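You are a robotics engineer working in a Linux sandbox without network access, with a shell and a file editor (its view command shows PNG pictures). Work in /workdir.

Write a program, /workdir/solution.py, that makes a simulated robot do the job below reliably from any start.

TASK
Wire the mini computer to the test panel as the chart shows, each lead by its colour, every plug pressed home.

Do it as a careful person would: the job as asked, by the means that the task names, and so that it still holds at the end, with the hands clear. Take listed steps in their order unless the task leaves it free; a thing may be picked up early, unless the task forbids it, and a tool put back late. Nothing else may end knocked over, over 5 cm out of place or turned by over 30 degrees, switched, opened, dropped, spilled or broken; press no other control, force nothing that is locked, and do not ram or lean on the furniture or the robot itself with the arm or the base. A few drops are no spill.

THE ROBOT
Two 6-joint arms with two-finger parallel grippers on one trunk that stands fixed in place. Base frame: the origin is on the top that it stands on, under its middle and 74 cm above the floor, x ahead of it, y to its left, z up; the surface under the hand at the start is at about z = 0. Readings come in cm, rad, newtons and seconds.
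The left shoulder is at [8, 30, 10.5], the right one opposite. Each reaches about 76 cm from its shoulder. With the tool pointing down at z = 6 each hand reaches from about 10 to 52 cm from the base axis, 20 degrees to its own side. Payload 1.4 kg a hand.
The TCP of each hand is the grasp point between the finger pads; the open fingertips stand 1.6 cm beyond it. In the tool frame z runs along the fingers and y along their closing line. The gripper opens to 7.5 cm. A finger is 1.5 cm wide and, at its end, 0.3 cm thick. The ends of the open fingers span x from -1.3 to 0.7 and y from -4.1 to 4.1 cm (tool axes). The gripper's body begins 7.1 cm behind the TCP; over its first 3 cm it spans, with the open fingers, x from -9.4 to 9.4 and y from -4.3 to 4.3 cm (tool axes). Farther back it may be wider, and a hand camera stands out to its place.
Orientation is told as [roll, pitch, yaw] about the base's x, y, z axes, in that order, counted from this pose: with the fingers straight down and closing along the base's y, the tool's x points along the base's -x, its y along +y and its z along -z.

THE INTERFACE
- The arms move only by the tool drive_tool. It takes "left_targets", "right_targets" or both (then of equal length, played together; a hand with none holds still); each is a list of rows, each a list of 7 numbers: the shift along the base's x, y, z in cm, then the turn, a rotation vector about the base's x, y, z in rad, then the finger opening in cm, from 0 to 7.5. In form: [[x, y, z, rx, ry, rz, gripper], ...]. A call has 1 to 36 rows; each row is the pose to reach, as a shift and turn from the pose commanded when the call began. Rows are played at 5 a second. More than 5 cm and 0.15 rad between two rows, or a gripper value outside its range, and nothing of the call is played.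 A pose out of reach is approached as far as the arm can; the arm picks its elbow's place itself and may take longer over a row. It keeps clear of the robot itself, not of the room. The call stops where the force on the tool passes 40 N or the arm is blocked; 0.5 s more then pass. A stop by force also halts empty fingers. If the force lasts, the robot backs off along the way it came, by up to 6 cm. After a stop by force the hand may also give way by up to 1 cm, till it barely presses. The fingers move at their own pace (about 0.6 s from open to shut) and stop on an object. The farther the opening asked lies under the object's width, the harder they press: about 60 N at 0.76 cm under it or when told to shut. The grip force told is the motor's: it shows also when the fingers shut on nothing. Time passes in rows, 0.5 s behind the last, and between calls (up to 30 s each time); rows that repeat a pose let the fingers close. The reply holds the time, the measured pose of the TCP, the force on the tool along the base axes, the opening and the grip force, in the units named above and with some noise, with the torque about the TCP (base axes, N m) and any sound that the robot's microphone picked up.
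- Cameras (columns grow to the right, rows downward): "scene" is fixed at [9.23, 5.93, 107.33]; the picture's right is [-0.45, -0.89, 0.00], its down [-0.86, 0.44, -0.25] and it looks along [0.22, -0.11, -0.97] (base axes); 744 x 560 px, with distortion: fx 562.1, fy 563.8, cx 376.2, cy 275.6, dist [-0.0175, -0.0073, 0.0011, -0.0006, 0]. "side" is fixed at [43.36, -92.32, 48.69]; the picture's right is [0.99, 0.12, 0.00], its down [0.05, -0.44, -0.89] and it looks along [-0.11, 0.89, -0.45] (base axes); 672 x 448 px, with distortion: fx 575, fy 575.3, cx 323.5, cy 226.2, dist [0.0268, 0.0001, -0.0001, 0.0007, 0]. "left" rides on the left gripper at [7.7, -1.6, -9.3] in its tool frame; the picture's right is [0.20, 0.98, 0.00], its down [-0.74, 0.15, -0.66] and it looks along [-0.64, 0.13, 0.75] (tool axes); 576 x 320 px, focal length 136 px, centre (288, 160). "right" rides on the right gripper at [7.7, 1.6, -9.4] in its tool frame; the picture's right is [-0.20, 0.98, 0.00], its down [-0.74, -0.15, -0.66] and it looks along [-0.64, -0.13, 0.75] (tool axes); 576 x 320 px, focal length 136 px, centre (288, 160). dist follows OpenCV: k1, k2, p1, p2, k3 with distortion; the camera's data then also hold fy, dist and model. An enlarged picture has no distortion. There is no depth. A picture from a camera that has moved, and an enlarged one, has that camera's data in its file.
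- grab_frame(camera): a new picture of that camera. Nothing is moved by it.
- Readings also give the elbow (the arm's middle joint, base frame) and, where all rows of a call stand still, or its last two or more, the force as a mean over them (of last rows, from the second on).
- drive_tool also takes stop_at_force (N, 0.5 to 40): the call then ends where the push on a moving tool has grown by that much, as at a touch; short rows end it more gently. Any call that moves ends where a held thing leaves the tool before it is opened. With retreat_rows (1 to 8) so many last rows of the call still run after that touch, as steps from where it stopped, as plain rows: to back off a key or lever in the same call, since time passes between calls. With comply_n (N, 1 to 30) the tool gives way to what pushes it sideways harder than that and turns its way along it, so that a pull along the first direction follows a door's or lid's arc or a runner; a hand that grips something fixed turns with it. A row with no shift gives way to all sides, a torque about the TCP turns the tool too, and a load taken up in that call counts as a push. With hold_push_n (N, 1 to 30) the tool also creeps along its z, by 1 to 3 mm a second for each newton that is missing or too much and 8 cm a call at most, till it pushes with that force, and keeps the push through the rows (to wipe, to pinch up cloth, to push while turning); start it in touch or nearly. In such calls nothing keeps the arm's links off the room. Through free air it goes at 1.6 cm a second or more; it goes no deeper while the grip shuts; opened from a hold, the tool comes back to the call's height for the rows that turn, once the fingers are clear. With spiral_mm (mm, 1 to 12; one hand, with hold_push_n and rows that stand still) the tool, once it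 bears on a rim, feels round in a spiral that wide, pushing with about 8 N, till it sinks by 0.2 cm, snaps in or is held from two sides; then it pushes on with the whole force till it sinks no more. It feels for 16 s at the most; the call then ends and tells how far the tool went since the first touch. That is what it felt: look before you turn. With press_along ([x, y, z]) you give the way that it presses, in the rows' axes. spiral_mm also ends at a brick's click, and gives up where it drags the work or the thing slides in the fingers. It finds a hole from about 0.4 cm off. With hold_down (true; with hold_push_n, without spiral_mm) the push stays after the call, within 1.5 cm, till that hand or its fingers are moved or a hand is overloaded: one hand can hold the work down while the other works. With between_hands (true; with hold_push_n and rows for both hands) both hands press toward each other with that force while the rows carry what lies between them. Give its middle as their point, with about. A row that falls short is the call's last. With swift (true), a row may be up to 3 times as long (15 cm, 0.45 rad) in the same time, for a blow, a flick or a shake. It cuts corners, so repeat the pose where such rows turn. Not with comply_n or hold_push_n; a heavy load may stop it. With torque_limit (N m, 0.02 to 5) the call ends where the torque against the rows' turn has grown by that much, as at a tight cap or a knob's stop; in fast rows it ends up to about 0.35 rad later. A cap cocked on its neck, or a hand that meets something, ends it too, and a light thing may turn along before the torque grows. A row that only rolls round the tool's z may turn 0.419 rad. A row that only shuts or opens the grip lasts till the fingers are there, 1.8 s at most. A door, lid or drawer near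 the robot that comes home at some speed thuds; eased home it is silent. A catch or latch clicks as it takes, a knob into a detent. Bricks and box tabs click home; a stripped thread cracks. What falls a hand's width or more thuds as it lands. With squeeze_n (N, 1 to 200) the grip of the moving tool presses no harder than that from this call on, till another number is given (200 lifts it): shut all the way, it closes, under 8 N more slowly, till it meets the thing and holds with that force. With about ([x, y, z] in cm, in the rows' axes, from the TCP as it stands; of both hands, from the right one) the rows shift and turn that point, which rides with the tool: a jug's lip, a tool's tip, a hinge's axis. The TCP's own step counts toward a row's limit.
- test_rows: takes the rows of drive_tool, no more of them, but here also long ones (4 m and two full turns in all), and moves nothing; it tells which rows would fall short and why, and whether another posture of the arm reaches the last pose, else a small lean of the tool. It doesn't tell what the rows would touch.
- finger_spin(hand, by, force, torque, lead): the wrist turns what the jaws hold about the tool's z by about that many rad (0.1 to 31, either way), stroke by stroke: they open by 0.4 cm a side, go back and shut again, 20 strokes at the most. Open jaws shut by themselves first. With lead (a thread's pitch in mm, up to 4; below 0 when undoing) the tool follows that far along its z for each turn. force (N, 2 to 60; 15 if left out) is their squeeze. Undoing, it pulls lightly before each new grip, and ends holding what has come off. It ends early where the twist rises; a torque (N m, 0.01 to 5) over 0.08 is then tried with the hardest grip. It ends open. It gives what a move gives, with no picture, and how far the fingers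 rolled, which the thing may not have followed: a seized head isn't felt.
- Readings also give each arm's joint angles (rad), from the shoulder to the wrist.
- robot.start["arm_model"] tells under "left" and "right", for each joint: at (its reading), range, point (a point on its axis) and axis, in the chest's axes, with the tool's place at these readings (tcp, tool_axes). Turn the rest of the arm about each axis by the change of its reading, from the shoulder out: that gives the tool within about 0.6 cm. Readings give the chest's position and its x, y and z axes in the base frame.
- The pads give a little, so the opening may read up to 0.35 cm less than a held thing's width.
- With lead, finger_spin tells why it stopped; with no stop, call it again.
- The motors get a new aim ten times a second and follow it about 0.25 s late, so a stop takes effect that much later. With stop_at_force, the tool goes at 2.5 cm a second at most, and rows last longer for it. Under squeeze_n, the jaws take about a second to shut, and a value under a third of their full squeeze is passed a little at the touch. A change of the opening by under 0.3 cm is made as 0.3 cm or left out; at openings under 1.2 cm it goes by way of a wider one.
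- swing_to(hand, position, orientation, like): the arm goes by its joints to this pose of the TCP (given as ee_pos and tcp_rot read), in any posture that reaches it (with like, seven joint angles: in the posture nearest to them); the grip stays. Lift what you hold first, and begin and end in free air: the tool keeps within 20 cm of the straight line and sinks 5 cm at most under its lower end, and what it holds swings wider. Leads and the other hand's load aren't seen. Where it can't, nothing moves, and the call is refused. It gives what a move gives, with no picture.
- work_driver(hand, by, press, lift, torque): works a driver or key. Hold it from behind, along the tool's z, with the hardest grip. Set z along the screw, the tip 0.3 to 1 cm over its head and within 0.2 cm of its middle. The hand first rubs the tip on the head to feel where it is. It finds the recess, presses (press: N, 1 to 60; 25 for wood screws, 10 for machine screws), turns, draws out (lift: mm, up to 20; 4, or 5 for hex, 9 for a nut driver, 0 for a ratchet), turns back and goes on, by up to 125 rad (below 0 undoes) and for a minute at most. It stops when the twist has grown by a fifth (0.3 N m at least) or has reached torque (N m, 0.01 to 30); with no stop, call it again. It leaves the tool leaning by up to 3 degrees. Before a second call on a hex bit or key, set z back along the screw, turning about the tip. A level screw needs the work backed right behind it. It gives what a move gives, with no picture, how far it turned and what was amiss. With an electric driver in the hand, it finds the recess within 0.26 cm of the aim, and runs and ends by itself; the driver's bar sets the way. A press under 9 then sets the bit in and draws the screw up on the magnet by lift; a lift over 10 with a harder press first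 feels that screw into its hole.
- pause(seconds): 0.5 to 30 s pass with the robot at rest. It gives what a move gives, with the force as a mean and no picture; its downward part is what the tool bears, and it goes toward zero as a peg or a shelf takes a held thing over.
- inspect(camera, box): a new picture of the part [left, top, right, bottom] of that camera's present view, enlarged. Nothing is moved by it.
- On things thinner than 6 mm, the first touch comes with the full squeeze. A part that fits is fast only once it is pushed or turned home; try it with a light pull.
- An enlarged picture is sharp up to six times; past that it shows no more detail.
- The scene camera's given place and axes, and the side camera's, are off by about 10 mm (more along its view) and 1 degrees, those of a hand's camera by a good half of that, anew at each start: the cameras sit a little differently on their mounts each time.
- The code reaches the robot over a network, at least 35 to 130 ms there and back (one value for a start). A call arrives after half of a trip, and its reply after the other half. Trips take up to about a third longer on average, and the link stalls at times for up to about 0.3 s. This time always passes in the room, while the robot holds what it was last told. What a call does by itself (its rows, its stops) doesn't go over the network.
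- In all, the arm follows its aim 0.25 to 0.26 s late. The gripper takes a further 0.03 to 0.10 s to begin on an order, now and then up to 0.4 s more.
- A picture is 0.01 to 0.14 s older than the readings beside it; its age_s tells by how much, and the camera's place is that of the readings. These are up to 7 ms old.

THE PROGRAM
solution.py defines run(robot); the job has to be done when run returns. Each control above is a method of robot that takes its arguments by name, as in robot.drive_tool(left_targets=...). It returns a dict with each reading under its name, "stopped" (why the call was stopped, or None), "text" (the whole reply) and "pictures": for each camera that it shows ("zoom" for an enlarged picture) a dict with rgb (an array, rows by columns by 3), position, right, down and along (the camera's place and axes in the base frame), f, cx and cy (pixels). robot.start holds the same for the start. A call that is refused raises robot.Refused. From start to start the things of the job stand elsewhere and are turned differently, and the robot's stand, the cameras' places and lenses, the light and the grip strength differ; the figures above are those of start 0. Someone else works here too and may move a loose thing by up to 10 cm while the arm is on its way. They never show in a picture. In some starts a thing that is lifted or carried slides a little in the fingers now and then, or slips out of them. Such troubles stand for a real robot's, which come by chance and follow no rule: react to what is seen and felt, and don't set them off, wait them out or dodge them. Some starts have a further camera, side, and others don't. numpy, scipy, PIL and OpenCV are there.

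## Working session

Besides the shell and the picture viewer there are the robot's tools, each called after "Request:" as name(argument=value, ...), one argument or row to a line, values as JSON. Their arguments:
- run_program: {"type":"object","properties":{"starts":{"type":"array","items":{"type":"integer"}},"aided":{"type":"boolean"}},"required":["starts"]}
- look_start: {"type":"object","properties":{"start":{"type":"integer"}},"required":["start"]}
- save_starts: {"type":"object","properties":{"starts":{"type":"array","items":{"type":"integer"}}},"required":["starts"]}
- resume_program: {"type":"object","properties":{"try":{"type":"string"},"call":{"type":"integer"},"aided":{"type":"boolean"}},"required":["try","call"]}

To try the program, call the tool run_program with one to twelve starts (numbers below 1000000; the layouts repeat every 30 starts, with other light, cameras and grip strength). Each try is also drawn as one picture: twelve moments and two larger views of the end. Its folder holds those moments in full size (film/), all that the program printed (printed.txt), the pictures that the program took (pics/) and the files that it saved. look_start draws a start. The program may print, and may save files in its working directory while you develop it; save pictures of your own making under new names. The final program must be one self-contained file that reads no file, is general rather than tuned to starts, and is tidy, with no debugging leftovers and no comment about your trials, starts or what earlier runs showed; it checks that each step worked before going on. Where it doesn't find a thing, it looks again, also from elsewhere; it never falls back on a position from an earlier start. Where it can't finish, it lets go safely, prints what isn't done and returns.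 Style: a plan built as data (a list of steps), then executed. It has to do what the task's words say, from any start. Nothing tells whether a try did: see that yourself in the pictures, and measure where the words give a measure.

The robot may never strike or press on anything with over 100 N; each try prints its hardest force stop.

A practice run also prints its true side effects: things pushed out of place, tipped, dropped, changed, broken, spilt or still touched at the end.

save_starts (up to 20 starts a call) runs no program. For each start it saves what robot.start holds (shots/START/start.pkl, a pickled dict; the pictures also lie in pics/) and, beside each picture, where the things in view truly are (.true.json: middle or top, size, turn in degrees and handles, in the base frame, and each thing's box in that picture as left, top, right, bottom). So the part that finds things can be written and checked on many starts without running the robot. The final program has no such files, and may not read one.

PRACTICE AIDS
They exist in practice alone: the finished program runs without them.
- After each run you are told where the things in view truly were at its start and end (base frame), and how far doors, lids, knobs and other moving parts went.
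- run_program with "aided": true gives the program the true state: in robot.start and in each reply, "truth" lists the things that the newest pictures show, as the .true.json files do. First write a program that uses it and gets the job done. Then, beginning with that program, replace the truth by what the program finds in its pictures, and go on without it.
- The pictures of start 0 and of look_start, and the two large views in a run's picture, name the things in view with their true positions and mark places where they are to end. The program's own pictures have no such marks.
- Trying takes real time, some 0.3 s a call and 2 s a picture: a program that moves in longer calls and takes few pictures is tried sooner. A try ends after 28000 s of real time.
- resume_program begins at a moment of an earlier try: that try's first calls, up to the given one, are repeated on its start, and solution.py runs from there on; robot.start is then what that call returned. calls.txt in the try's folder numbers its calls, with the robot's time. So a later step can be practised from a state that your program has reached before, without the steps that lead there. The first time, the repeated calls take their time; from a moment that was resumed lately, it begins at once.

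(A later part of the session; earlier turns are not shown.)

```bash
cd /workdir; ls; wc -l src/*.py; cat build.py; cat sm.sh lg.sh nt.sh; cat solution.py
```

```text
__pycache__
an1.py
build.py
core.py
dbundle.py
dev.py
devlog.py
dmodel.py
face_left.pkl
face_right.pkl
final.py
fing.pkl
fmodel.py
lay.py
ld.py
lg.sh
lk.py
lying.pkl
mont.py
nt.sh
pics
pmodel.py
pmodel2.py
reach.py
runs
shots
sm.sh
solution.py
src
src_v1
src_v2
src_v3
start0
t1.py
t10.py
t11.py
t12.py
t13.py
t14.py
t15.py
t16.py
t2.py
t3.py
t4.py
t5.py
t6.py
t7.py
t8.py
t9.py
v
vis.py
   94 src/a_geometry.py
  179 src/b_view.py
  186 src/c_plug.py
  190 src/d_face.py
  179 src/e_arm.py
  481 src/f_hand.py
  123 src/g_job.py
 1432 total
import glob,sys,re
src=''.join(open(f).read() for f in sorted(glob.glob('/workdir/src/*.py')))
open('/workdir/core.py','w').write(src.replace('import cv2\n','import cv2\nfrom devlog import LOG, CLOCK, NOTE, KEEP, TRUTH, begin  #dev\n',1))
final=''.join(l for l in src.splitlines(True) if not l.rstrip().endswith('#dev'))
final=re.sub(r'\n\n\n(?=    )','\n\n',final); final=re.sub(r'\n{4,}','\n\n\n',final)
open('/workdir/final.py','w').write(final)
#!/bin/bash
# short summary of a run
grep -vE "^  (play|note)|^tip|^sight|^grasp|^lying|^cord|^face|^RESYNC|make room|stand clear|the leads|arm was blocked|^check" runs/$1*/out.txt | sed -E 's/ +/ /g; s/^STEP (left|right) plug the ([a-z]+) lead into [A-Z ]+/\n\1 \2 /; s/ wall.*//' | cut -c1-${2:-150} | awk '{ if ($0=="") printf "\n"; else printf "%s | ", $0} END{print ""}'
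#!/bin/bash
grep -vE "^  (play|note)" runs/$1*/out.txt | cut -c1-${2:-170}
#!/bin/bash
# nt.sh run cols scale n1 n2 ...
r=$(ls -d /workdir/runs/$1*|head -1); c=$2; s=$3; shift 3; f=""
for n in "$@"; do f="$f $r/notes/$(printf %03d $n).jpg"; done
python3 /workdir/mont.py /workdir/v/a.png $c $s $f
import sys; sys.path.insert(0,'/workdir')
from core import run
```

```bash
cd /workdir; cat src/a_geometry.py src/b_view.py
```

```text
"""Wires the mini computer to the test panel, guided by the two hand cameras.

Lengths are in cm and angles in rad; a pose is a 4 x 4 matrix. The arms' readings are too rough for a
socket, so a plug, its socket and the fingers are always measured against each other in one camera.
"""
import collections
import contextlib
import itertools

import cv2
import numpy as np
from scipy.spatial.transform import Rotation


# ---------------------------------------------------------------- geometry

def turn(vector):
    return Rotation.from_rotvec(vector).as_matrix()


def frame(place=(0, 0, 0), axes=None):
    pose = np.eye(4)
    pose[:3, 3] = place
    if axes is not None:
        pose[:3, :3] = axes
    return pose


def inverse(pose):
    return frame(-pose[:3, :3].T @ pose[:3, 3], pose[:3, :3].T)


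def apply(pose, points):
    return np.asarray(points) @ pose[:3, :3].T + pose[:3, 3]


def twist(six):
    return frame(six[:3], turn(six[3:6]))


def untwist(pose):
    return np.r_[pose[:3, 3], Rotation.from_matrix(pose[:3, :3]).as_rotvec()]


def difference(goal, pose):
    """Shift and turn, in the outer axes, that take pose to goal."""
    return np.r_[goal[:3, 3] - pose[:3, 3], Rotation.from_matrix(goal[:3, :3] @ pose[:3, :3].T).as_rotvec()]


def unit(vectors):
    return vectors / np.maximum(np.linalg.norm(vectors, axis=-1, keepdims=True), 1e-9)


def squared_up(columns):
    u, _, v = np.linalg.svd(np.array(columns, float).T)
    return u @ v


def level(place, yaw):
    return frame(place, turn([0, 0, yaw]))


def heading(pose):
    return np.arctan2(pose[1, 0], pose[0, 0])


def tool_axes(roll, pitch, yaw):
    return Rotation.from_euler('xyz', [roll, pitch, yaw]).as_matrix() @ np.diag([-1., 1, -1])


def tool_angles(axes):
    return Rotation.from_matrix(axes @ np.diag([-1., 1, -1])).as_euler('xyz')


def camera_pose(picture):
    return frame(picture['position'], squared_up([picture['right'], picture['down'], picture['along']]))


def solve(residual, prior, rounds=6):
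    """Robust least squares round zero; prior holds each unknown's expected size."""
    prior = np.asarray(prior, float)
    x = np.zeros(len(prior))
    for i in range(rounds):
        r = residual(x)
        slope = np.stack([(residual(x + step) - r) / 1e-4 for step in np.eye(len(x)) * 1e-4], 1)
        weight = 1 / (1 + (r / (6 if i < 2 else 2)) ** 2)
        normal = slope.T @ (slope * weight[:, None]) + np.diag(prior ** -2)
        x = x - np.linalg.solve(normal, slope.T @ (weight * r) + x / prior ** 2)
    return x, residual(x), np.linalg.inv(normal)


def peak(before, top, after):
    """Where a parabola through three neighbours has its top, from the middle one."""
    return np.clip(.5 * (before - after) / (before - 2 * top + after - 1e-9), -1, 1)


# ---------------------------------------------------------------- pictures and silhouettes

class View:
    """A picture, its camera's pose and the pixels that the fingers hide."""

    def __init__(self, rgb, focal, centre, pose, mat=None):
        self.rgb = np.asarray(rgb, np.float32)
        self.focal, self.centre, self.pose, self.mat = focal, np.asarray(centre, float), pose, mat
        self.height, self.width = self.rgb.shape[:2]
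        self.hidden = np.zeros((self.height, self.width), np.float32)
        self.matrix = np.array([[focal, 0, centre[0]], [0, focal, centre[1]], [0, 0, 1]])

    def project(self, points):
        return self.focal * points[..., :2] / np.maximum(points[..., 2:], .1) + self.centre

    def clear(self, pixels):
        within = ((pixels > 3) & (pixels < [self.width - 4, self.height - 4])).all(1)
        return within & (sample(self.hidden, pixels[None])[0] < .5)

    def read(self, image, points):
        """The values that an image like this view has at these points of the base frame."""
        pixels = self.project(apply(inverse(self.pose), points))
        return sample(image, pixels.reshape(-1, pixels.shape[-2], 2)).reshape(pixels.shape[:-1])

    def shades(self):
        """The logarithms of red, green and blue against the mat's, with the light's tint here taken out."""
        red, green, blue = np.log((cv2.GaussianBlur(self.rgb, (0, 0), .8) + 3) / self.mat).astype(np.float32).transpose(2, 0, 1)
        tints = (red - blue)[::3, ::3][self.hidden[::3, ::3] < .5]
        tint = np.clip(np.percentile(np.r_[tints, 0], 30), -.1, .15) / 2
        return red - tint, green, blue + tint

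    def warp(self, homography, size):
        flags = cv2.INTER_LINEAR | cv2.WARP_INVERSE_MAP
        return (cv2.warpPerspective(self.rgb, homography, size, flags=flags, borderMode=cv2.BORDER_REPLICATE),
                cv2.warpPerspective(self.hidden, homography, size, flags=flags, borderValue=1))

    def overhead(self, low, high, z, cell):
        """The same sight as a camera at this place would have that looks straight down on x, y = low..high."""
        place = self.pose[:3, 3]
        axes = np.diag([1., -1, -1])
        size = np.ceil((np.array(high) - low) / cell).astype(int)
        top = View(np.zeros((size[1], size[0], 3)), (place[2] - z) / cell,
                   [(place[0] - low[0]) / cell, (high[1] - place[1]) / cell], frame(place, axes), self.mat)
        homography = self.matrix @ self.pose[:3, :3].T @ axes @ np.linalg.inv(top.matrix)
        top.rgb, top.hidden = self.warp(homography, tuple(size))
        columns, rows = np.meshgrid(np.arange(size[0]), np.arange(size[1]))
        top.hidden[homography[2, 0] * columns + homography[2, 1] * rows + homography[2, 2] <= 0] = 1
        return top

    def hide(self, parts, margin):
        mask = np.zeros((self.height, self.width), np.uint8)
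        for points in parts:
            cv2.fillConvexPoly(mask, np.round(hull(self, points)[1]).astype(np.int32), 1)
        self.hidden = np.maximum(self.hidden, cv2.dilate(mask, np.ones((2 * margin + 1,) * 2, np.uint8)))


def sample(image, pixels):
    pixels = np.asarray(pixels, np.float32)
    return cv2.remap(image, pixels[..., 0], pixels[..., 1], cv2.INTER_LINEAR, borderMode=cv2.BORDER_REPLICATE)


def hull(view, points):
    pixels = view.project(points)
    corners = cv2.convexHull(pixels.astype(np.float32), returnPoints=False, clockwise=False)[:, 0]
    return corners, pixels[corners]


def inside(polygon, pixels, margin):
    along = unit(np.roll(polygon, -1, 0) - polygon)
    offset = pixels[:, None] - polygon[None]
    return (offset[..., 0] * along[:, 1] - offset[..., 1] * along[:, 0]).max(1) < margin


def outline(view, parts, pose, step, covers=None):
    """Visible points along the silhouette of convex parts: part, point on it, pixel, outward normal."""
    hulls = [hull(view, apply(pose, points)) for points in parts]
    found = []
    for i, (corners, polygon) in enumerate(hulls):
        edges = np.roll(polygon, -1, 0) - polygon
        lengths = np.linalg.norm(edges, axis=1)
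        run = np.r_[0, np.cumsum(lengths)]
        stations = np.arange(min(step, run[-1]) / 2, min(run[-1], 6000), step)
        edge = np.searchsorted(run, stations, side='right') - 1
        share = (stations - run[edge]) / lengths[edge]
        pixels = polygon[edge] + edges[edge] * share[:, None]
        normals = unit(edges[edge]) @ np.array([[0, -1], [1, 0]])
        first, second = corners[edge], np.roll(corners, -1)[edge]
        depth = apply(pose, parts[i])[:, 2]
        share = (share * depth[first] / (share * depth[first] + (1 - share) * depth[second]))[:, None]
        points = parts[i][first] * (1 - share) + parts[i][second] * share
        seen = view.clear(pixels)
        for j, (_, other) in enumerate(hulls):
            if j != i and (covers is None or j in covers[i]):
                seen &= ~inside(other, pixels + normals * 2.1, .9)
        found.append((np.full(seen.sum(), i), points[seen], pixels[seen], normals[seen]))
    return [np.concatenate(column) for column in zip(*found)]


def find_edges(view, like, pixels, normals, reach):
    """Moves each pixel along its normal to the edge where the likeness falls off; tells which found one."""
    if not len(pixels):
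        return pixels, np.zeros(0, bool)
    steps = np.arange(-reach - 4, reach + 4.1, .5)
    beside = np.array([-1.5, 0, 1.5])[:, None] * (normals[:, ::-1] * [1, -1])[:, None, None]
    grid = (pixels[:, None, None] + steps[:, None, None] * normals[:, None, None] + beside).reshape(len(pixels), -1, 2)
    colour = sample(view.rgb, grid).reshape(len(pixels), -1, 3, 3).mean(2)
    colour /= 2 * np.sqrt(colour.mean((1, 2), keepdims=True) + 3)
    own = sample(like, grid).reshape(len(pixels), -1, 3).mean(2)
    slope = np.linalg.norm(colour[:, 10:-6] + colour[:, 9:-7] - colour[:, 6:-10] - colour[:, 7:-9], axis=2)
    fall = (own[:, :-16] + own[:, 2:-14] + own[:, 4:-12] - own[:, 16:] - own[:, 14:-2] - own[:, 12:-4]) / 3
    steps, i = steps[8:-8], np.arange(len(pixels))
    rough = (np.sqrt(slope) * np.clip(fall, 0, None) * np.exp(-.5 * (steps / reach) ** 2)).argmax(1)
    j = (slope * (np.abs(np.arange(len(steps)) - rough[:, None]) <= 3)).argmax(1)
    found = (j > 0) & (j < len(steps) - 1) & (fall[i, j] > .2) & (slope[i, j] > .5)
    j = np.clip(j, 1, len(steps) - 2)
    offset = steps[j] + .5 * peak(slope[i, j - 1], slope[i, j], slope[i, j + 1])
    return pixels + normals * offset[:, None], found


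def contrast(like, pixels, normals, span):
    if not len(pixels):
        return np.zeros(0)
    return (sample(like, (pixels - normals * span)[None]) - sample(like, (pixels + normals * span)[None]))[0]


# ---------------------------------------------------------------- the fingers

# Sections through a finger in tool axes: z, front x, back x, inner y, outer y.
FINGER = [(1.6, -.61, .6, -.01, .29), (-1.06, -2.94, .59, .07, .77), (-3.7, -5.29, .61, .26, 1.86),
          (-5.3, -8., .65, .25, 2.5)]
PALM = np.array([[x, y, z] for x in (-9.4, 1.) for y in (-6.5, 6.5) for z in (-5.2, -9.)])
HEEL = np.array([.6, 0, 1.6])


def finger_parts(gap):
    parts = []
    for side in (1, -1):
        sections = [np.array([[front, inner, z], [back, inner, z], [back, outer, z], [front, (inner + outer) / 2, z]])
                    for z, front, back, inner, outer in FINGER]
        sections = [(points + [0, gap / 2, 0]) * [1, side, 1] for points in sections]
        parts += [np.r_[lower, upper] for lower, upper in zip(sections, sections[1:])]
    return parts


def mat_colour(view):
    pixels = cv2.GaussianBlur(view.rgb, (0, 0), .8)[::4, ::4].reshape(-1, 3) + 3
    blueness = (pixels[:, 2] - pixels[:, 0]) / pixels.sum(1)
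    return np.median(pixels[blueness > np.percentile(blueness, 70)], 0)


def fit_fingers(shots, tool):
    """The tool's pose in its camera, from (view, finger gap) pairs over the mat, and the share of edges that agree."""
    likes = [np.clip(1.4 - 1.4 * cv2.GaussianBlur(view.rgb, (0, 0), .8)[..., 2] / view.mat[2], 0, 1)
             for view, _ in shots]

    def edges(pose, step):
        for (view, gap), like in zip(shots, likes):
            _, points, pixels, normals = outline(view, finger_parts(gap), pose, step)
            low = points[:, 2] > -3.6
            yield view, like, points[low], pixels[low], normals[low]

    rough = list(edges(tool, 12))
    offsets = [(x, y, z) for x in np.arange(-1.8, 1.9, .2) for y in np.arange(-1.8, 1.9, .2) for z in (-1.2, -.6, 0, .6, 1.2)]
    x = np.zeros(6)
    x[:3] = max(offsets, key=lambda offset: sum(
        contrast(like, view.project(apply(tool, points) + offset), normals, view.focal / 80).mean()
        for view, like, points, _, normals in rough))
    for reach in (16, 10, 6, 4, 3, 2, 2):
        sights, total = [], 0
        for view, like, points, pixels, normals in edges(twist(x) @ tool, 6):
            seen, found = find_edges(view, like, pixels, normals, max(2, reach * view.focal / 800))
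            sights.append((view, points[found], seen[found], normals[found]))
            total += len(found)
        x, misfit, _ = solve(lambda x: np.concatenate([
            ((view.project(apply(twist(x) @ tool, points)) - seen) * normals).sum(1)
            for view, points, seen, normals in sights]), [.6, .6, .6, .004, .004, .004])
    return twist(x) @ tool, (np.abs(misfit) < 1).sum() / max(total, 1)
```

```bash
cd /workdir; cat src/c_plug.py src/d_face.py
```

```text
# ---------------------------------------------------------------- the plugs

BODY_LENGTH, BOOT_LENGTH, CORD = 3.1, 1.1, .54
MIDDLE = np.array([-BODY_LENGTH / 2, 0, 0])


def disc(x, radius):
    angles = np.arange(32) * np.pi / 16
    return np.c_[np.full(32, x), radius * np.cos(angles), radius * np.sin(angles)]


class Plug:
    """A plug's shape. Its frame lies in the front of the body, x towards the tip and z up."""

    def __init__(self, colour, width, height, tip, round_tip=False):
        self.colour, self.width, self.height, self.tip_length = colour, width, height, tip[0]
        self.glossy = colour == 'black'         # its sides mirror the mat, so its outline tells little of its distance
        signs = np.array([[i, j, k] for i in (-1, 1) for j in (-1, 1) for k in (-1, 1)], float)
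        corner = unit(np.array([c for c in np.ndindex(5, 5, 5) if max(c) == 4 and sum(c) % 2 == 0], float))
        rounded = np.array([BODY_LENGTH, width, height]) / 2 + min(.25, .18 * width) * (corner - 1)
        body = (rounded * signs[:, None]).reshape(-1, 3)
        metal = np.r_[disc(0, tip[1] / 2), disc(tip[0], tip[1] / 2)] if round_tip else (signs + [1, 0, 0]) * tip / 2
        rear = -BODY_LENGTH - BOOT_LENGTH
        self.parts = [body - [BODY_LENGTH / 2, 0, 0], metal, np.r_[disc(-BODY_LENGTH, .42), disc(rear, CORD / 2)],
                      np.r_[disc(rear, CORD / 2), disc(rear - 1.5, CORD / 2)]]

    def likeness(self, view):
        """How much each pixel looks like this lead."""
        red, green, blue = view.shades()
        grey = np.clip(np.minimum.reduce([(red - blue - .06) / .26, (1 - red + blue) / .25,
                                          (.25 - green + (red + blue) / 2) / .15]), 0, 1)
        if self.colour == 'white':
            pale = grey * np.clip((red + .75) / .3, 0, 1)
            wide = np.clip((cv2.blur(pale, (int(.45 * view.focal),) * 2) - .3) / .25, 0, 1)
            own = pale * np.maximum((red - .15 * wide) / .45, .75 * (1 - wide))
        else:
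            own = {'black': np.minimum(grey, (-blue - .35) / .4),
                   'red': (red - green - .3) / .8,
                   'green': (green - (red + blue) / 2 - .1) / .5,
                   'yellow': np.minimum(((red + green) / 2 - blue - .6) / .8, (1 - red + green) / .3)}[self.colour]
        return np.clip(own, 0, 1)

    def outline(self, view, pose, step):
        behind = inverse(pose)[0, 3] < 0
        columns = outline(view, self.parts, pose, step, [[2, 3] if behind else [1, 2], [0], [0, 3], []])
        return [column[columns[0] < 3] for column in columns]

    def fit(self, view, guess, prior, reaches):
        """The plug's pose in the camera, from its edges, and the share of the body's outline that agrees."""
        red, _, blue = view.shades()
        own, off_mat = self.likeness(view), np.clip((red - blue) / .35, 0, 1)
        if self.glossy:
            own = (own + np.clip((-blue - .3) / .7, 0, 1)) / 2
        middle = frame(MIDDLE)
        pose, share = guess, 0.
        for reach in reaches:
            part, points, pixels, normals = self.outline(view, pose, 3)
            seen, found = pixels.copy(), np.zeros(len(pixels), bool)
            for like, chosen in ((own, part != 1), (off_mat, part == 1)):
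                seen[chosen], found[chosen] = find_edges(view, like, pixels[chosen], normals[chosen], reach)
            if found.sum() < 10:
                return guess, 0.

            def moved(x):
                return guess @ middle @ twist(x) @ inverse(middle)

            x, misfit, _ = solve(lambda x: ((view.project(apply(moved(x), points[found])) - seen[found])
                                            * normals[found]).sum(1) / .7, prior)
            pose = moved(x)
            share = ((np.abs(misfit) < 1.2) & (part[found] != 1)).sum() / max((part != 1).sum(), 1)
        return pose, share

    def note(self, view, pose, share):  #dev
        NOTE('plug %s %.2f' % (self.colour, share), view, self.outline(view, pose, 3)[2])  #dev

    def match(self, top, own, place, yaws, heights):
        """The best match in an overhead view, of a plug lying near this place: score and pose."""
        cell = (top.pose[2, 3] - self.height / 2) / top.focal
        half = int(6.5 / cell)
        spot = np.round(top.project(apply(inverse(top.pose), [*place, self.height / 2]))).astype(int)
        blank = View(np.zeros((2 * half + 1, 2 * half + 1, 3)), top.focal, top.centre - spot + half, top.pose)
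        slack = int(2.2 / cell)
        size = (2 * (half + slack) + 1,) * 2
        signed = np.pad((2 * own - 1) * (top.hidden < .5), 1).astype(np.float32)
        window = cv2.getRectSubPix(signed, size, tuple(spot + 1.))
        best = (-1., None)
        for z in heights:
            scale = (top.pose[2, 3] - z) / (top.pose[2, 3] - self.height / 2)
            centre = top.pose[:3, 3] + scale * (np.array([*place, self.height / 2]) - top.pose[:3, 3])
            for yaw in yaws:
                pose = level(centre, yaw) @ frame(-MIDDLE)
                masks = np.zeros((4, *blank.hidden.shape), np.uint8)
                for mask, points in zip(masks, self.parts):
                    corners = hull(blank, apply(inverse(top.pose) @ pose, points))[1]
                    corners -= .5 * unit(corners - corners.mean(0))
                    cv2.fillConvexPoly(mask, np.round(corners * 8).astype(np.int32), 1, shift=3)
                solid = masks[0] | masks[2]
                away = cv2.distanceTransform(1 - solid, cv2.DIST_L2, 3) * cell
                free = cv2.distanceTransform(1 - (masks[1] | masks[3]), cv2.DIST_L2, 3) * cell
                rim = (away > 0) & (away < .5) & (free > .15)
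                tail = masks[3] > solid
                kernel = .45 * solid / solid.sum() + .05 * tail / max(tail.sum(), 1) - .5 * rim / rim.sum()
                _, score, _, at = cv2.minMaxLoc(cv2.matchTemplate(window, kernel.astype(np.float32), cv2.TM_CCORR))
                if score > best[0]:
                    shift = (np.array(at) - slack) * [1, -1] * cell * scale
                    best = score, frame([*shift, 0]) @ pose
        return best

    def search(self, view, top):
        """Plugs of this colour in a view and its overhead picture: how sure each is, and its pose."""
        cell = (top.pose[2, 3] - self.height / 2) / top.focal
        own = self.likeness(top) * (top.hidden < .5)
        blobs = cv2.GaussianBlur(own, (0, 0), .45 / cell) - cv2.GaussianBlur(own, (0, 0), 1.6 / cell)
        for _ in range(8):
            _, strength, _, pixel = cv2.minMaxLoc(blobs)
            if strength < .2:
                return
            cv2.circle(blobs, pixel, int(3 / cell), 0, -1)
            place = top.pose[:2, 3] + (pixel - top.centre) * [cell, -cell]
            score, pose = self.match(top, own, place, np.arange(24) * np.pi / 12, [self.height / 2])
            if score > .45:
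                score, pose = self.match(top, own, place, heading(pose) + np.array([-.12, 0, .12]), [self.height / 2])
                share = self.fit(view, inverse(view.pose) @ pose, [1, 1, 1, .03, .03, .1], (4, 3, 2))[1]
                yield score * min(1, share / .85), pose

    def refind(self, view, pose):
        """The pose of the plug that lies near this pose, from a close view, and how sure that is."""
        middle, yaws = apply(pose, MIDDLE), heading(pose) + np.arange(-3, 4) * .1
        place = (middle + (middle - view.pose[:3, 3]) * (middle[2] - self.height / 2) / (view.pose[2, 3] - middle[2]))[:2]
        top = view.overhead(place - 9, place + 9, self.height / 2, .08)
        free, flat = (self.height / 2 + np.arange(-.4, .9, .4), [1, .05, .05]), (middle[2:], [.005, .003, .003])
        for heights, loose in [flat] if self.glossy else [free, flat]:
            score, pose = self.match(top, self.likeness(top), place, yaws, heights)
            pose, share = self.fit(view, inverse(view.pose) @ pose, [1, 1, *loose, .1], (8, 6, 4, 3, 2, 2))
            if share > .76:         # a poorer fit is no guide to height and tilt
                break
        self.note(view, pose, share)  #dev
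        return view.pose @ pose, score * min(1, share / .7)

    def trace(self, top, pose):
        """Spots on the mat under this plug's cord, a centimetre apart from the boot on, each heading for the plug."""
        own = cv2.GaussianBlur(np.where(top.hidden < .5, self.likeness(top), np.float32(.1)), (0, 0), 1.5)
        spot = level([*apply(pose, [-BODY_LENGTH - BOOT_LENGTH, 0, 0])[:2], 0], heading(pose))
        ahead, bends, spots, lost = np.arange(.5, 2.1, .25)[:, None] * [-1, 0, 0], np.arange(-6, 7) * .08, [], 0
        while len(spots) < 24 and lost < 4:
            options = [spot @ level([0, 0, 0], bend) for bend in bends]
            scores = top.read(own, np.array([apply(option, ahead + [0, 0, CORD / 2]) for option in options])).mean(1)
            spot = options[np.argmax(scores - .2 * bends ** 2)] @ frame([-1, 0, 0])
            spots.append(spot)
            lost = lost + 1 if scores.max() < .15 else 0
        return spots[:len(spots) - lost]

    def lies_over(self, other, top, pose):
        """Whether this lead lies across the cord of the other plug, which has this pose in an overhead picture."""
        steps = [[x, 0, CORD / 2] for x in np.arange(0, 1, .2)]
        points = np.reshape([apply(spot, steps) for spot in [pose] + other.trace(top, pose)[:16]], (-1, 3))
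        return (top.read(self.likeness(top) - other.likeness(top) - top.hidden, points) > .5).any()

    def refind_cord(self, view, spot):
        """The spot under the cord that runs past this spot, from a close view, and how sure that is."""
        own = np.where(view.hidden < .5, self.likeness(view), np.float32(.3))
        strip = np.array([[x, y, CORD / 2] for y in (-.15, 0, .15, -.5, .5) for x in np.linspace(-1.3, 1.3, 9)])
        options = [spot @ level([0, y, 0], yaw) for y in np.arange(-2.5, 2.51, .04) for yaw in np.arange(-6, 7) * .07]
        values = view.read(own, np.array([apply(option, strip) for option in options]))
        scores = values[:, :27].mean(1) - .5 * values[:, 27:].mean(1)
        best = options[scores.argmax()]
        NOTE('cord %.2f' % scores.max(), view, view.project(apply(inverse(view.pose) @ best, strip)))  #dev
        return best, scores.max()

    def room(self, top):
        """For each pixel of an overhead picture, how far it is to anything on the mat but this lead."""
        red, green, blue = top.shades()
        own = cv2.dilate(self.likeness(top), np.ones((5, 5), np.uint8))
        busy = ((red - blue > .25) | (green - (red + blue) / 2 > .25)) & (own < .5) & (top.hidden < .5)
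        busy = cv2.morphologyEx(busy.astype(np.uint8), cv2.MORPH_OPEN, np.ones((3, 3), np.uint8))
        return cv2.distanceTransform(1 - busy, cv2.DIST_L2, 3) * np.float32(top.pose[2, 3] / top.focal)


PLUGS = {plug.colour: plug for plug in (
    Plug('black', 1.15, 1.15, (.92, .55, .55), round_tip=True),
    Plug('green', 1.95, 1.1, (.9, 1.4, .45)),
    Plug('red', 1.6, 1., (1.1, 1.2, .45)),
    Plug('white', 1.6, 1., (1.1, 1.2, .45)),
    Plug('yellow', 1.45, 1.2, (1.2, 1.16, .8)))}


# ---------------------------------------------------------------- the two devices

# Left edge, right edge and advance of a capital, in 1/1409 of its height.
PLAIN = dict(A=(4, 1362, 1366), C=(104, 1381, 1479), D=(168, 1381, 1479), E=(168, 1278, 1366), H=(168, 1312, 1479),
             I=(189, 380, 569), K=(168, 1343, 1366), L=(168, 1071, 1139), N=(168, 1312, 1479), O=(97, 1495, 1593),
             P=(168, 1258, 1366), R=(168, 1384, 1479), S=(93, 1272, 1366), T=(46, 1204, 1251), U=(158, 1321, 1479),
             Y=(45, 1321, 1366))
BOLD = dict(A=(51, 1425, 1479), B=(137, 1386, 1479), D=(137, 1393, 1479), E=(137, 1286, 1366), I=(137, 432, 569),
            L=(137, 1188, 1251), N=(137, 1341, 1479), O=(84, 1507, 1593), P=(137, 1296, 1366), R=(137, 1437, 1479),
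            S=(59, 1286, 1366), U=(123, 1353, 1479), V=(14, 1352, 1366), W=(2, 1931, 1933))
KERNING = {'LY': -152, ' A': -76, 'T ': -37, 'P ': -37}
SOCKET_PITCH, FACE_TOP, CELL = 4., 3.3, .02


def typeset(word, bold):
    """Each letter of a centred word with its left and right edge, in letter heights."""
    x, letters = 0, []
    for i, letter in enumerate(word):
        left, right, advance = (BOLD if bold else PLAIN).get(letter, (0, 0, 569))
        if letter != ' ':
            letters.append((letter, np.array([x + left, x + right]) / 1409))
        x += advance + KERNING.get(word[i:i + 2], 0)
    middle = (letters[0][1][0] + letters[-1][1][1]) / 2
    return [(letter, edges - middle) for letter, edges in letters]


def glyph(letter, bold):
    image = np.zeros((200, 200), np.uint8)
    cv2.putText(image, letter, (30, 150), cv2.FONT_HERSHEY_SIMPLEX, 4, 255, 19 if bold else 12)
    x, y, width, height = cv2.boundingRect(image)
    return cv2.GaussianBlur(np.pad(image[y:y + height, x:x + width] / np.float32(255), 8), (0, 0), 1)


class Face:
    """A device's front with its labelled sockets. Its frame lies amid the sockets, x inwards and z up."""

    def __init__(self, dark, side_of_bench, half_width, bottom, label_rise, sockets):
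        self.side_of_bench = side_of_bench
        self.dark, self.half_width, self.bottom, self.sockets = dark, half_width, bottom, sockets
        self.sign = 1 if dark else -1
        self.places = {name: ((len(sockets) - 1) / 2 - i) * SOCKET_PITCH for i, name in enumerate(sockets)}
        self.corner = np.array([0, half_width + 1, FACE_TOP + .6])
        size = int((2 * half_width + 2) / CELL), int((FACE_TOP + bottom + 1.2) / CELL)
        self.ink, self.letters = np.zeros(size[::-1], np.float32), []
        for name, (tall, right, down, _, _) in sockets.items():
            for letter, edges in typeset(name, dark):
                shape = glyph(letter, dark)
                x0, x1 = (self.corner[1] - self.places[name] + right + edges * tall) / CELL
                y0, y1 = (self.corner[2] - label_rise + down + np.array([-.5, .5]) * tall) / CELL
                sx, sy = (x1 - x0) / (shape.shape[1] - 16), (y1 - y0) / (shape.shape[0] - 16)
                self.ink += cv2.warpAffine(shape, np.array([[sx, 0, x0 - 7.5 * sx], [0, sy, y0 - 7.5 * sy]]), size)
                margin = .3 * tall / CELL
                self.letters.append((int(x0 - margin), int(y0 - .7 * margin), int(x1 + margin), int(y1 + .7 * margin)))

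    def socket(self, name):
        return frame([0, self.places[name], 0])

    def point(self, column, row):
        return self.corner - np.array([0, column, row]) * CELL

    def flatten(self, view, pose, shrink, pad):
        """The face as seen squarely, and its hidden pixels."""
        cell = CELL * shrink
        homography = view.matrix @ np.c_[-pose[:3, 1:3] * cell, apply(pose, self.corner + [0, pad * cell, pad * cell])]
        return view.warp(homography, (self.ink.shape[1] // shrink + 2 * pad, self.ink.shape[0] // shrink + 2 * pad))

    def search(self, view, guess):
        """A rough pose in the camera, from the whole row of labels and sockets, and its score."""
        shrink, pad = 5, 110

        def band(image):
            return cv2.GaussianBlur(image, (0, 0), 1) - cv2.GaussianBlur(image, (0, 0), 4)

        pattern = cv2.GaussianBlur(self.ink * self.sign, (0, 0), 3)
        for name, (*_, width, height) in self.sockets.items():
            x, y = (self.corner[1] - self.places[name]) / CELL, self.corner[2] / CELL
            across, up, down = (width / 2 - .1) / CELL, (height / 2 - .1) / CELL, height / 4 / CELL
            pattern[int(y - up):int(y + down), int(x - across):int(x + across)] = -.15 if self.dark else -1
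        pattern = band(cv2.GaussianBlur(pattern, (0, 0), 3)[::shrink, ::shrink])[9:-16, 14:-14]
        sight = unit(guess[:3, :3].T @ guess[:3, 3]) * [1, 0, 1]

        def score(x):
            pose = guess @ twist(np.r_[sight * x[0], x[2], 0, x[1]])
            grey = np.log(self.flatten(view, pose, shrink, pad)[0].mean(2) + 40)
            scores = cv2.matchTemplate(np.clip(band(grey), -.3, .3), pattern, cv2.TM_CCOEFF_NORMED)
            _, value, _, (i, j) = cv2.minMaxLoc(scores)
            return value, pose @ frame(np.array([0, pad + 14 - i, pad + 9 - j]) * CELL * shrink)

        best = max((np.array([far, yaw, roll]) for far in np.arange(-7, 7.1, 1.) for yaw in (-.2, -.1, 0, .1, .2)
                    for roll in (-.06, 0, .06)), key=lambda x: score(x)[0])
        for size in (1, 1, .5, .5, .25):
            for step in np.diag([.5, .05, .03]) * size:
                best = max((best, best - step, best + step), key=lambda x: score(x)[0])
        return score(best)

    def read_letters(self, view, pose, reach):
        """The middles of the letters that are found, on the face and in the picture."""
        pad = int(reach / CELL) + 1
        image, hidden = self.flatten(view, pose, 1, pad)
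        grey = cv2.GaussianBlur(image.mean(2), (0, 0), 1.5) * self.sign
        ink = cv2.GaussianBlur(self.ink, (0, 0), 2.3)
        points, seen = [], []
        for x0, y0, x1, y1 in self.letters:
            if hidden[y0 + pad:y1 + pad, x0 + pad:x1 + pad].max() > .5:
                continue
            scores = cv2.matchTemplate(grey[y0:y1 + 2 * pad, x0:x1 + 2 * pad], ink[y0:y1, x0:x1], cv2.TM_CCOEFF_NORMED)
            _, value, _, (i, j) = cv2.minMaxLoc(scores)
            if value > .68 and min(i, j) > 0 and max(i, j) < 2 * pad:
                column, row = (x0 + x1) / 2, (y0 + y1) / 2
                points.append(self.point(column, row))
                seen.append(self.point(column + i - pad + peak(*scores[j, i - 1:i + 2]),
                                       row + j - pad + peak(*scores[j - 1:j + 2, i])))
        return np.reshape(points, (-1, 3)), view.project(apply(pose, np.reshape(seen, (-1, 3))))

    def read_edges(self, view, pose, reach):
        """Points on the sockets' frames and the case's lower edge: on the face, in the picture, and their normals."""
        bright, unred = (0, .5, .5), (-1, 0, 0)
        rim, foot = (bright, unred) if self.dark else (unred, bright)
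        marks = [((.1, y, -self.bottom), (0, 0, -1), foot) for y in np.arange(2 - self.half_width, self.half_width - 1.9, .6)]
        for name, (*_, width, height) in self.sockets.items():
            for along in (-.3, 0, .3):
                for side in (-1, 1):
                    marks.append(((0, self.places[name] + side * width / 2, along * height), (0, side, 0), rim))
                    if side > 0 or not self.dark:
                        marks.append(((0, self.places[name] + along * width, side * height / 2), (0, 0, side), rim))
        points, normals, tints = (np.array(column, float) for column in zip(*marks))
        along, steps, i = np.cross(normals, [1, 0, 0]), np.arange(-reach - .04, reach + .041, .01), np.arange(len(points))
        grid = view.project(apply(pose, points[:, None, None] + steps[:, None, None] * normals[:, None, None]
                                  + np.linspace(-.1, .1, 7)[:, None] * along[:, None, None]))
        colour = sample(view.rgb, grid.reshape(len(points), -1, 2)).reshape(len(points), -1, 7, 3).mean(2)
        profile = (colour * tints[:, None]).sum(2)
        slope = profile[:, :-4] - profile[:, 4:]
        j = slope[:, 2:-2].argmax(1) + 2
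        found = (j > 2) & (j < slope.shape[1] - 3) & (slope[i, j] > 3) & view.clear(grid[:, len(steps) // 2, 3])
        edge = points + (steps[j + 2] + .01 * peak(slope[i, j - 1], slope[i, j], slope[i, j + 1]))[:, None] * normals
        seen = view.project(apply(pose, edge))
        way = unit(view.project(apply(pose, edge + .1 * along)) - seen)
        return points[found], seen[found], (way[:, ::-1] * [1, -1])[found]

    def fit(self, view, guess):
        """The face's pose in the camera and the number of letters that agree with it."""
        pose, count = guess, 0
        for reach in (.35, .15, .1):
            letters, seen = self.read_letters(view, pose, reach)
            if len(letters) < 4:
                return guess, 0
            points, edges, normals = (column[:0 if reach > .2 else None] for column in self.read_edges(view, pose, .8 * reach))
            scale = view.focal / np.mean(apply(pose, letters)[:, 2])

            def residual(x):
                moved = guess @ twist(x)
                return np.r_[(view.project(apply(moved, letters)) - seen).ravel() / .012,
                             ((view.project(apply(moved, points)) - edges) * normals).sum(1) / .02] / scale

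            x, misfit, _ = solve(residual, [1.5, 1.5, 1.5, .1, .03, .1])
            pose = guess @ twist(x)
            count = (np.abs(misfit[:seen.size]).reshape(-1, 2).max(1) < 3.5).sum()
        NOTE('face %d/%d' % (count, len(letters)), view, np.r_[seen, edges, view.project(apply(pose, [[0, y, 0] for y in self.places.values()]))])  #dev
        return pose, count

    def refit(self, view, guess):
        """As fit, from a guess that may be out by a centimetre."""
        shrink, pad = 3, 25
        pattern = cv2.GaussianBlur(self.ink * self.sign, (0, 0), 3)[::shrink, ::shrink]
        pattern = pattern - cv2.GaussianBlur(pattern, (0, 0), 5)
        sight = unit(guess[:3, :3].T @ (guess[:3, 3] + guess[:3, 1] * inverse(guess)[1, 3]))
        best = (-np.inf, guess)
        for far in np.arange(-1.5, 1.6, .5):
            pose = guess @ frame(sight * far)
            image, hidden = self.flatten(view, pose, shrink, pad)
            grey = cv2.GaussianBlur(np.log(image.mean(2) + 40), (0, 0), .8)
            shown = cv2.dilate(hidden, np.ones((9, 9), np.uint8)) < .5
            grey = np.clip(grey - cv2.GaussianBlur(grey, (0, 0), 5), -.3, .3) * shown
            _, value, _, (i, j) = cv2.minMaxLoc(cv2.matchTemplate(grey, pattern[:-1, :-1], cv2.TM_CCORR))
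            if value > best[0]:
                best = value, pose @ frame(np.array([0, pad - i, pad - j]) * CELL * shrink)
        return self.fit(view, best[1])


# For each socket: its label's height, offset to the right and downwards, and its frame's width and height.
COMPUTER = Face(True, 16, 10.6, 2.16, 1.879, {
    'POWER': (.587, .004, -.003, 1.028, 1.), 'VIDEO': (.715, -.026, -.005, 1.887, .9),
    'USB A': (.723, .006, .001, 1.689, .9), 'USB B': (.71, -.002, -.001, 1.689, .9),
    'LAN': (.906, -.011, .009, 1.647, 1.26)})
PANEL = Face(False, -29, 12.6, 2.13, 1.92, {
    'SUPPLY': (.572, -.015, .015, .99, 1.), 'SCREEN': (.531, -.028, .005, 1.856, .905),
    'KEYS': (.838, .024, -.003, 1.66, .91), 'DISK': (.882, .002, -.008, 1.66, .91),
    'TEST NET': (.461, -.008, -.003, 1.61, 1.26), 'SHOP NET': (.433, -.012, -.005, 1.61, 1.26)})
```

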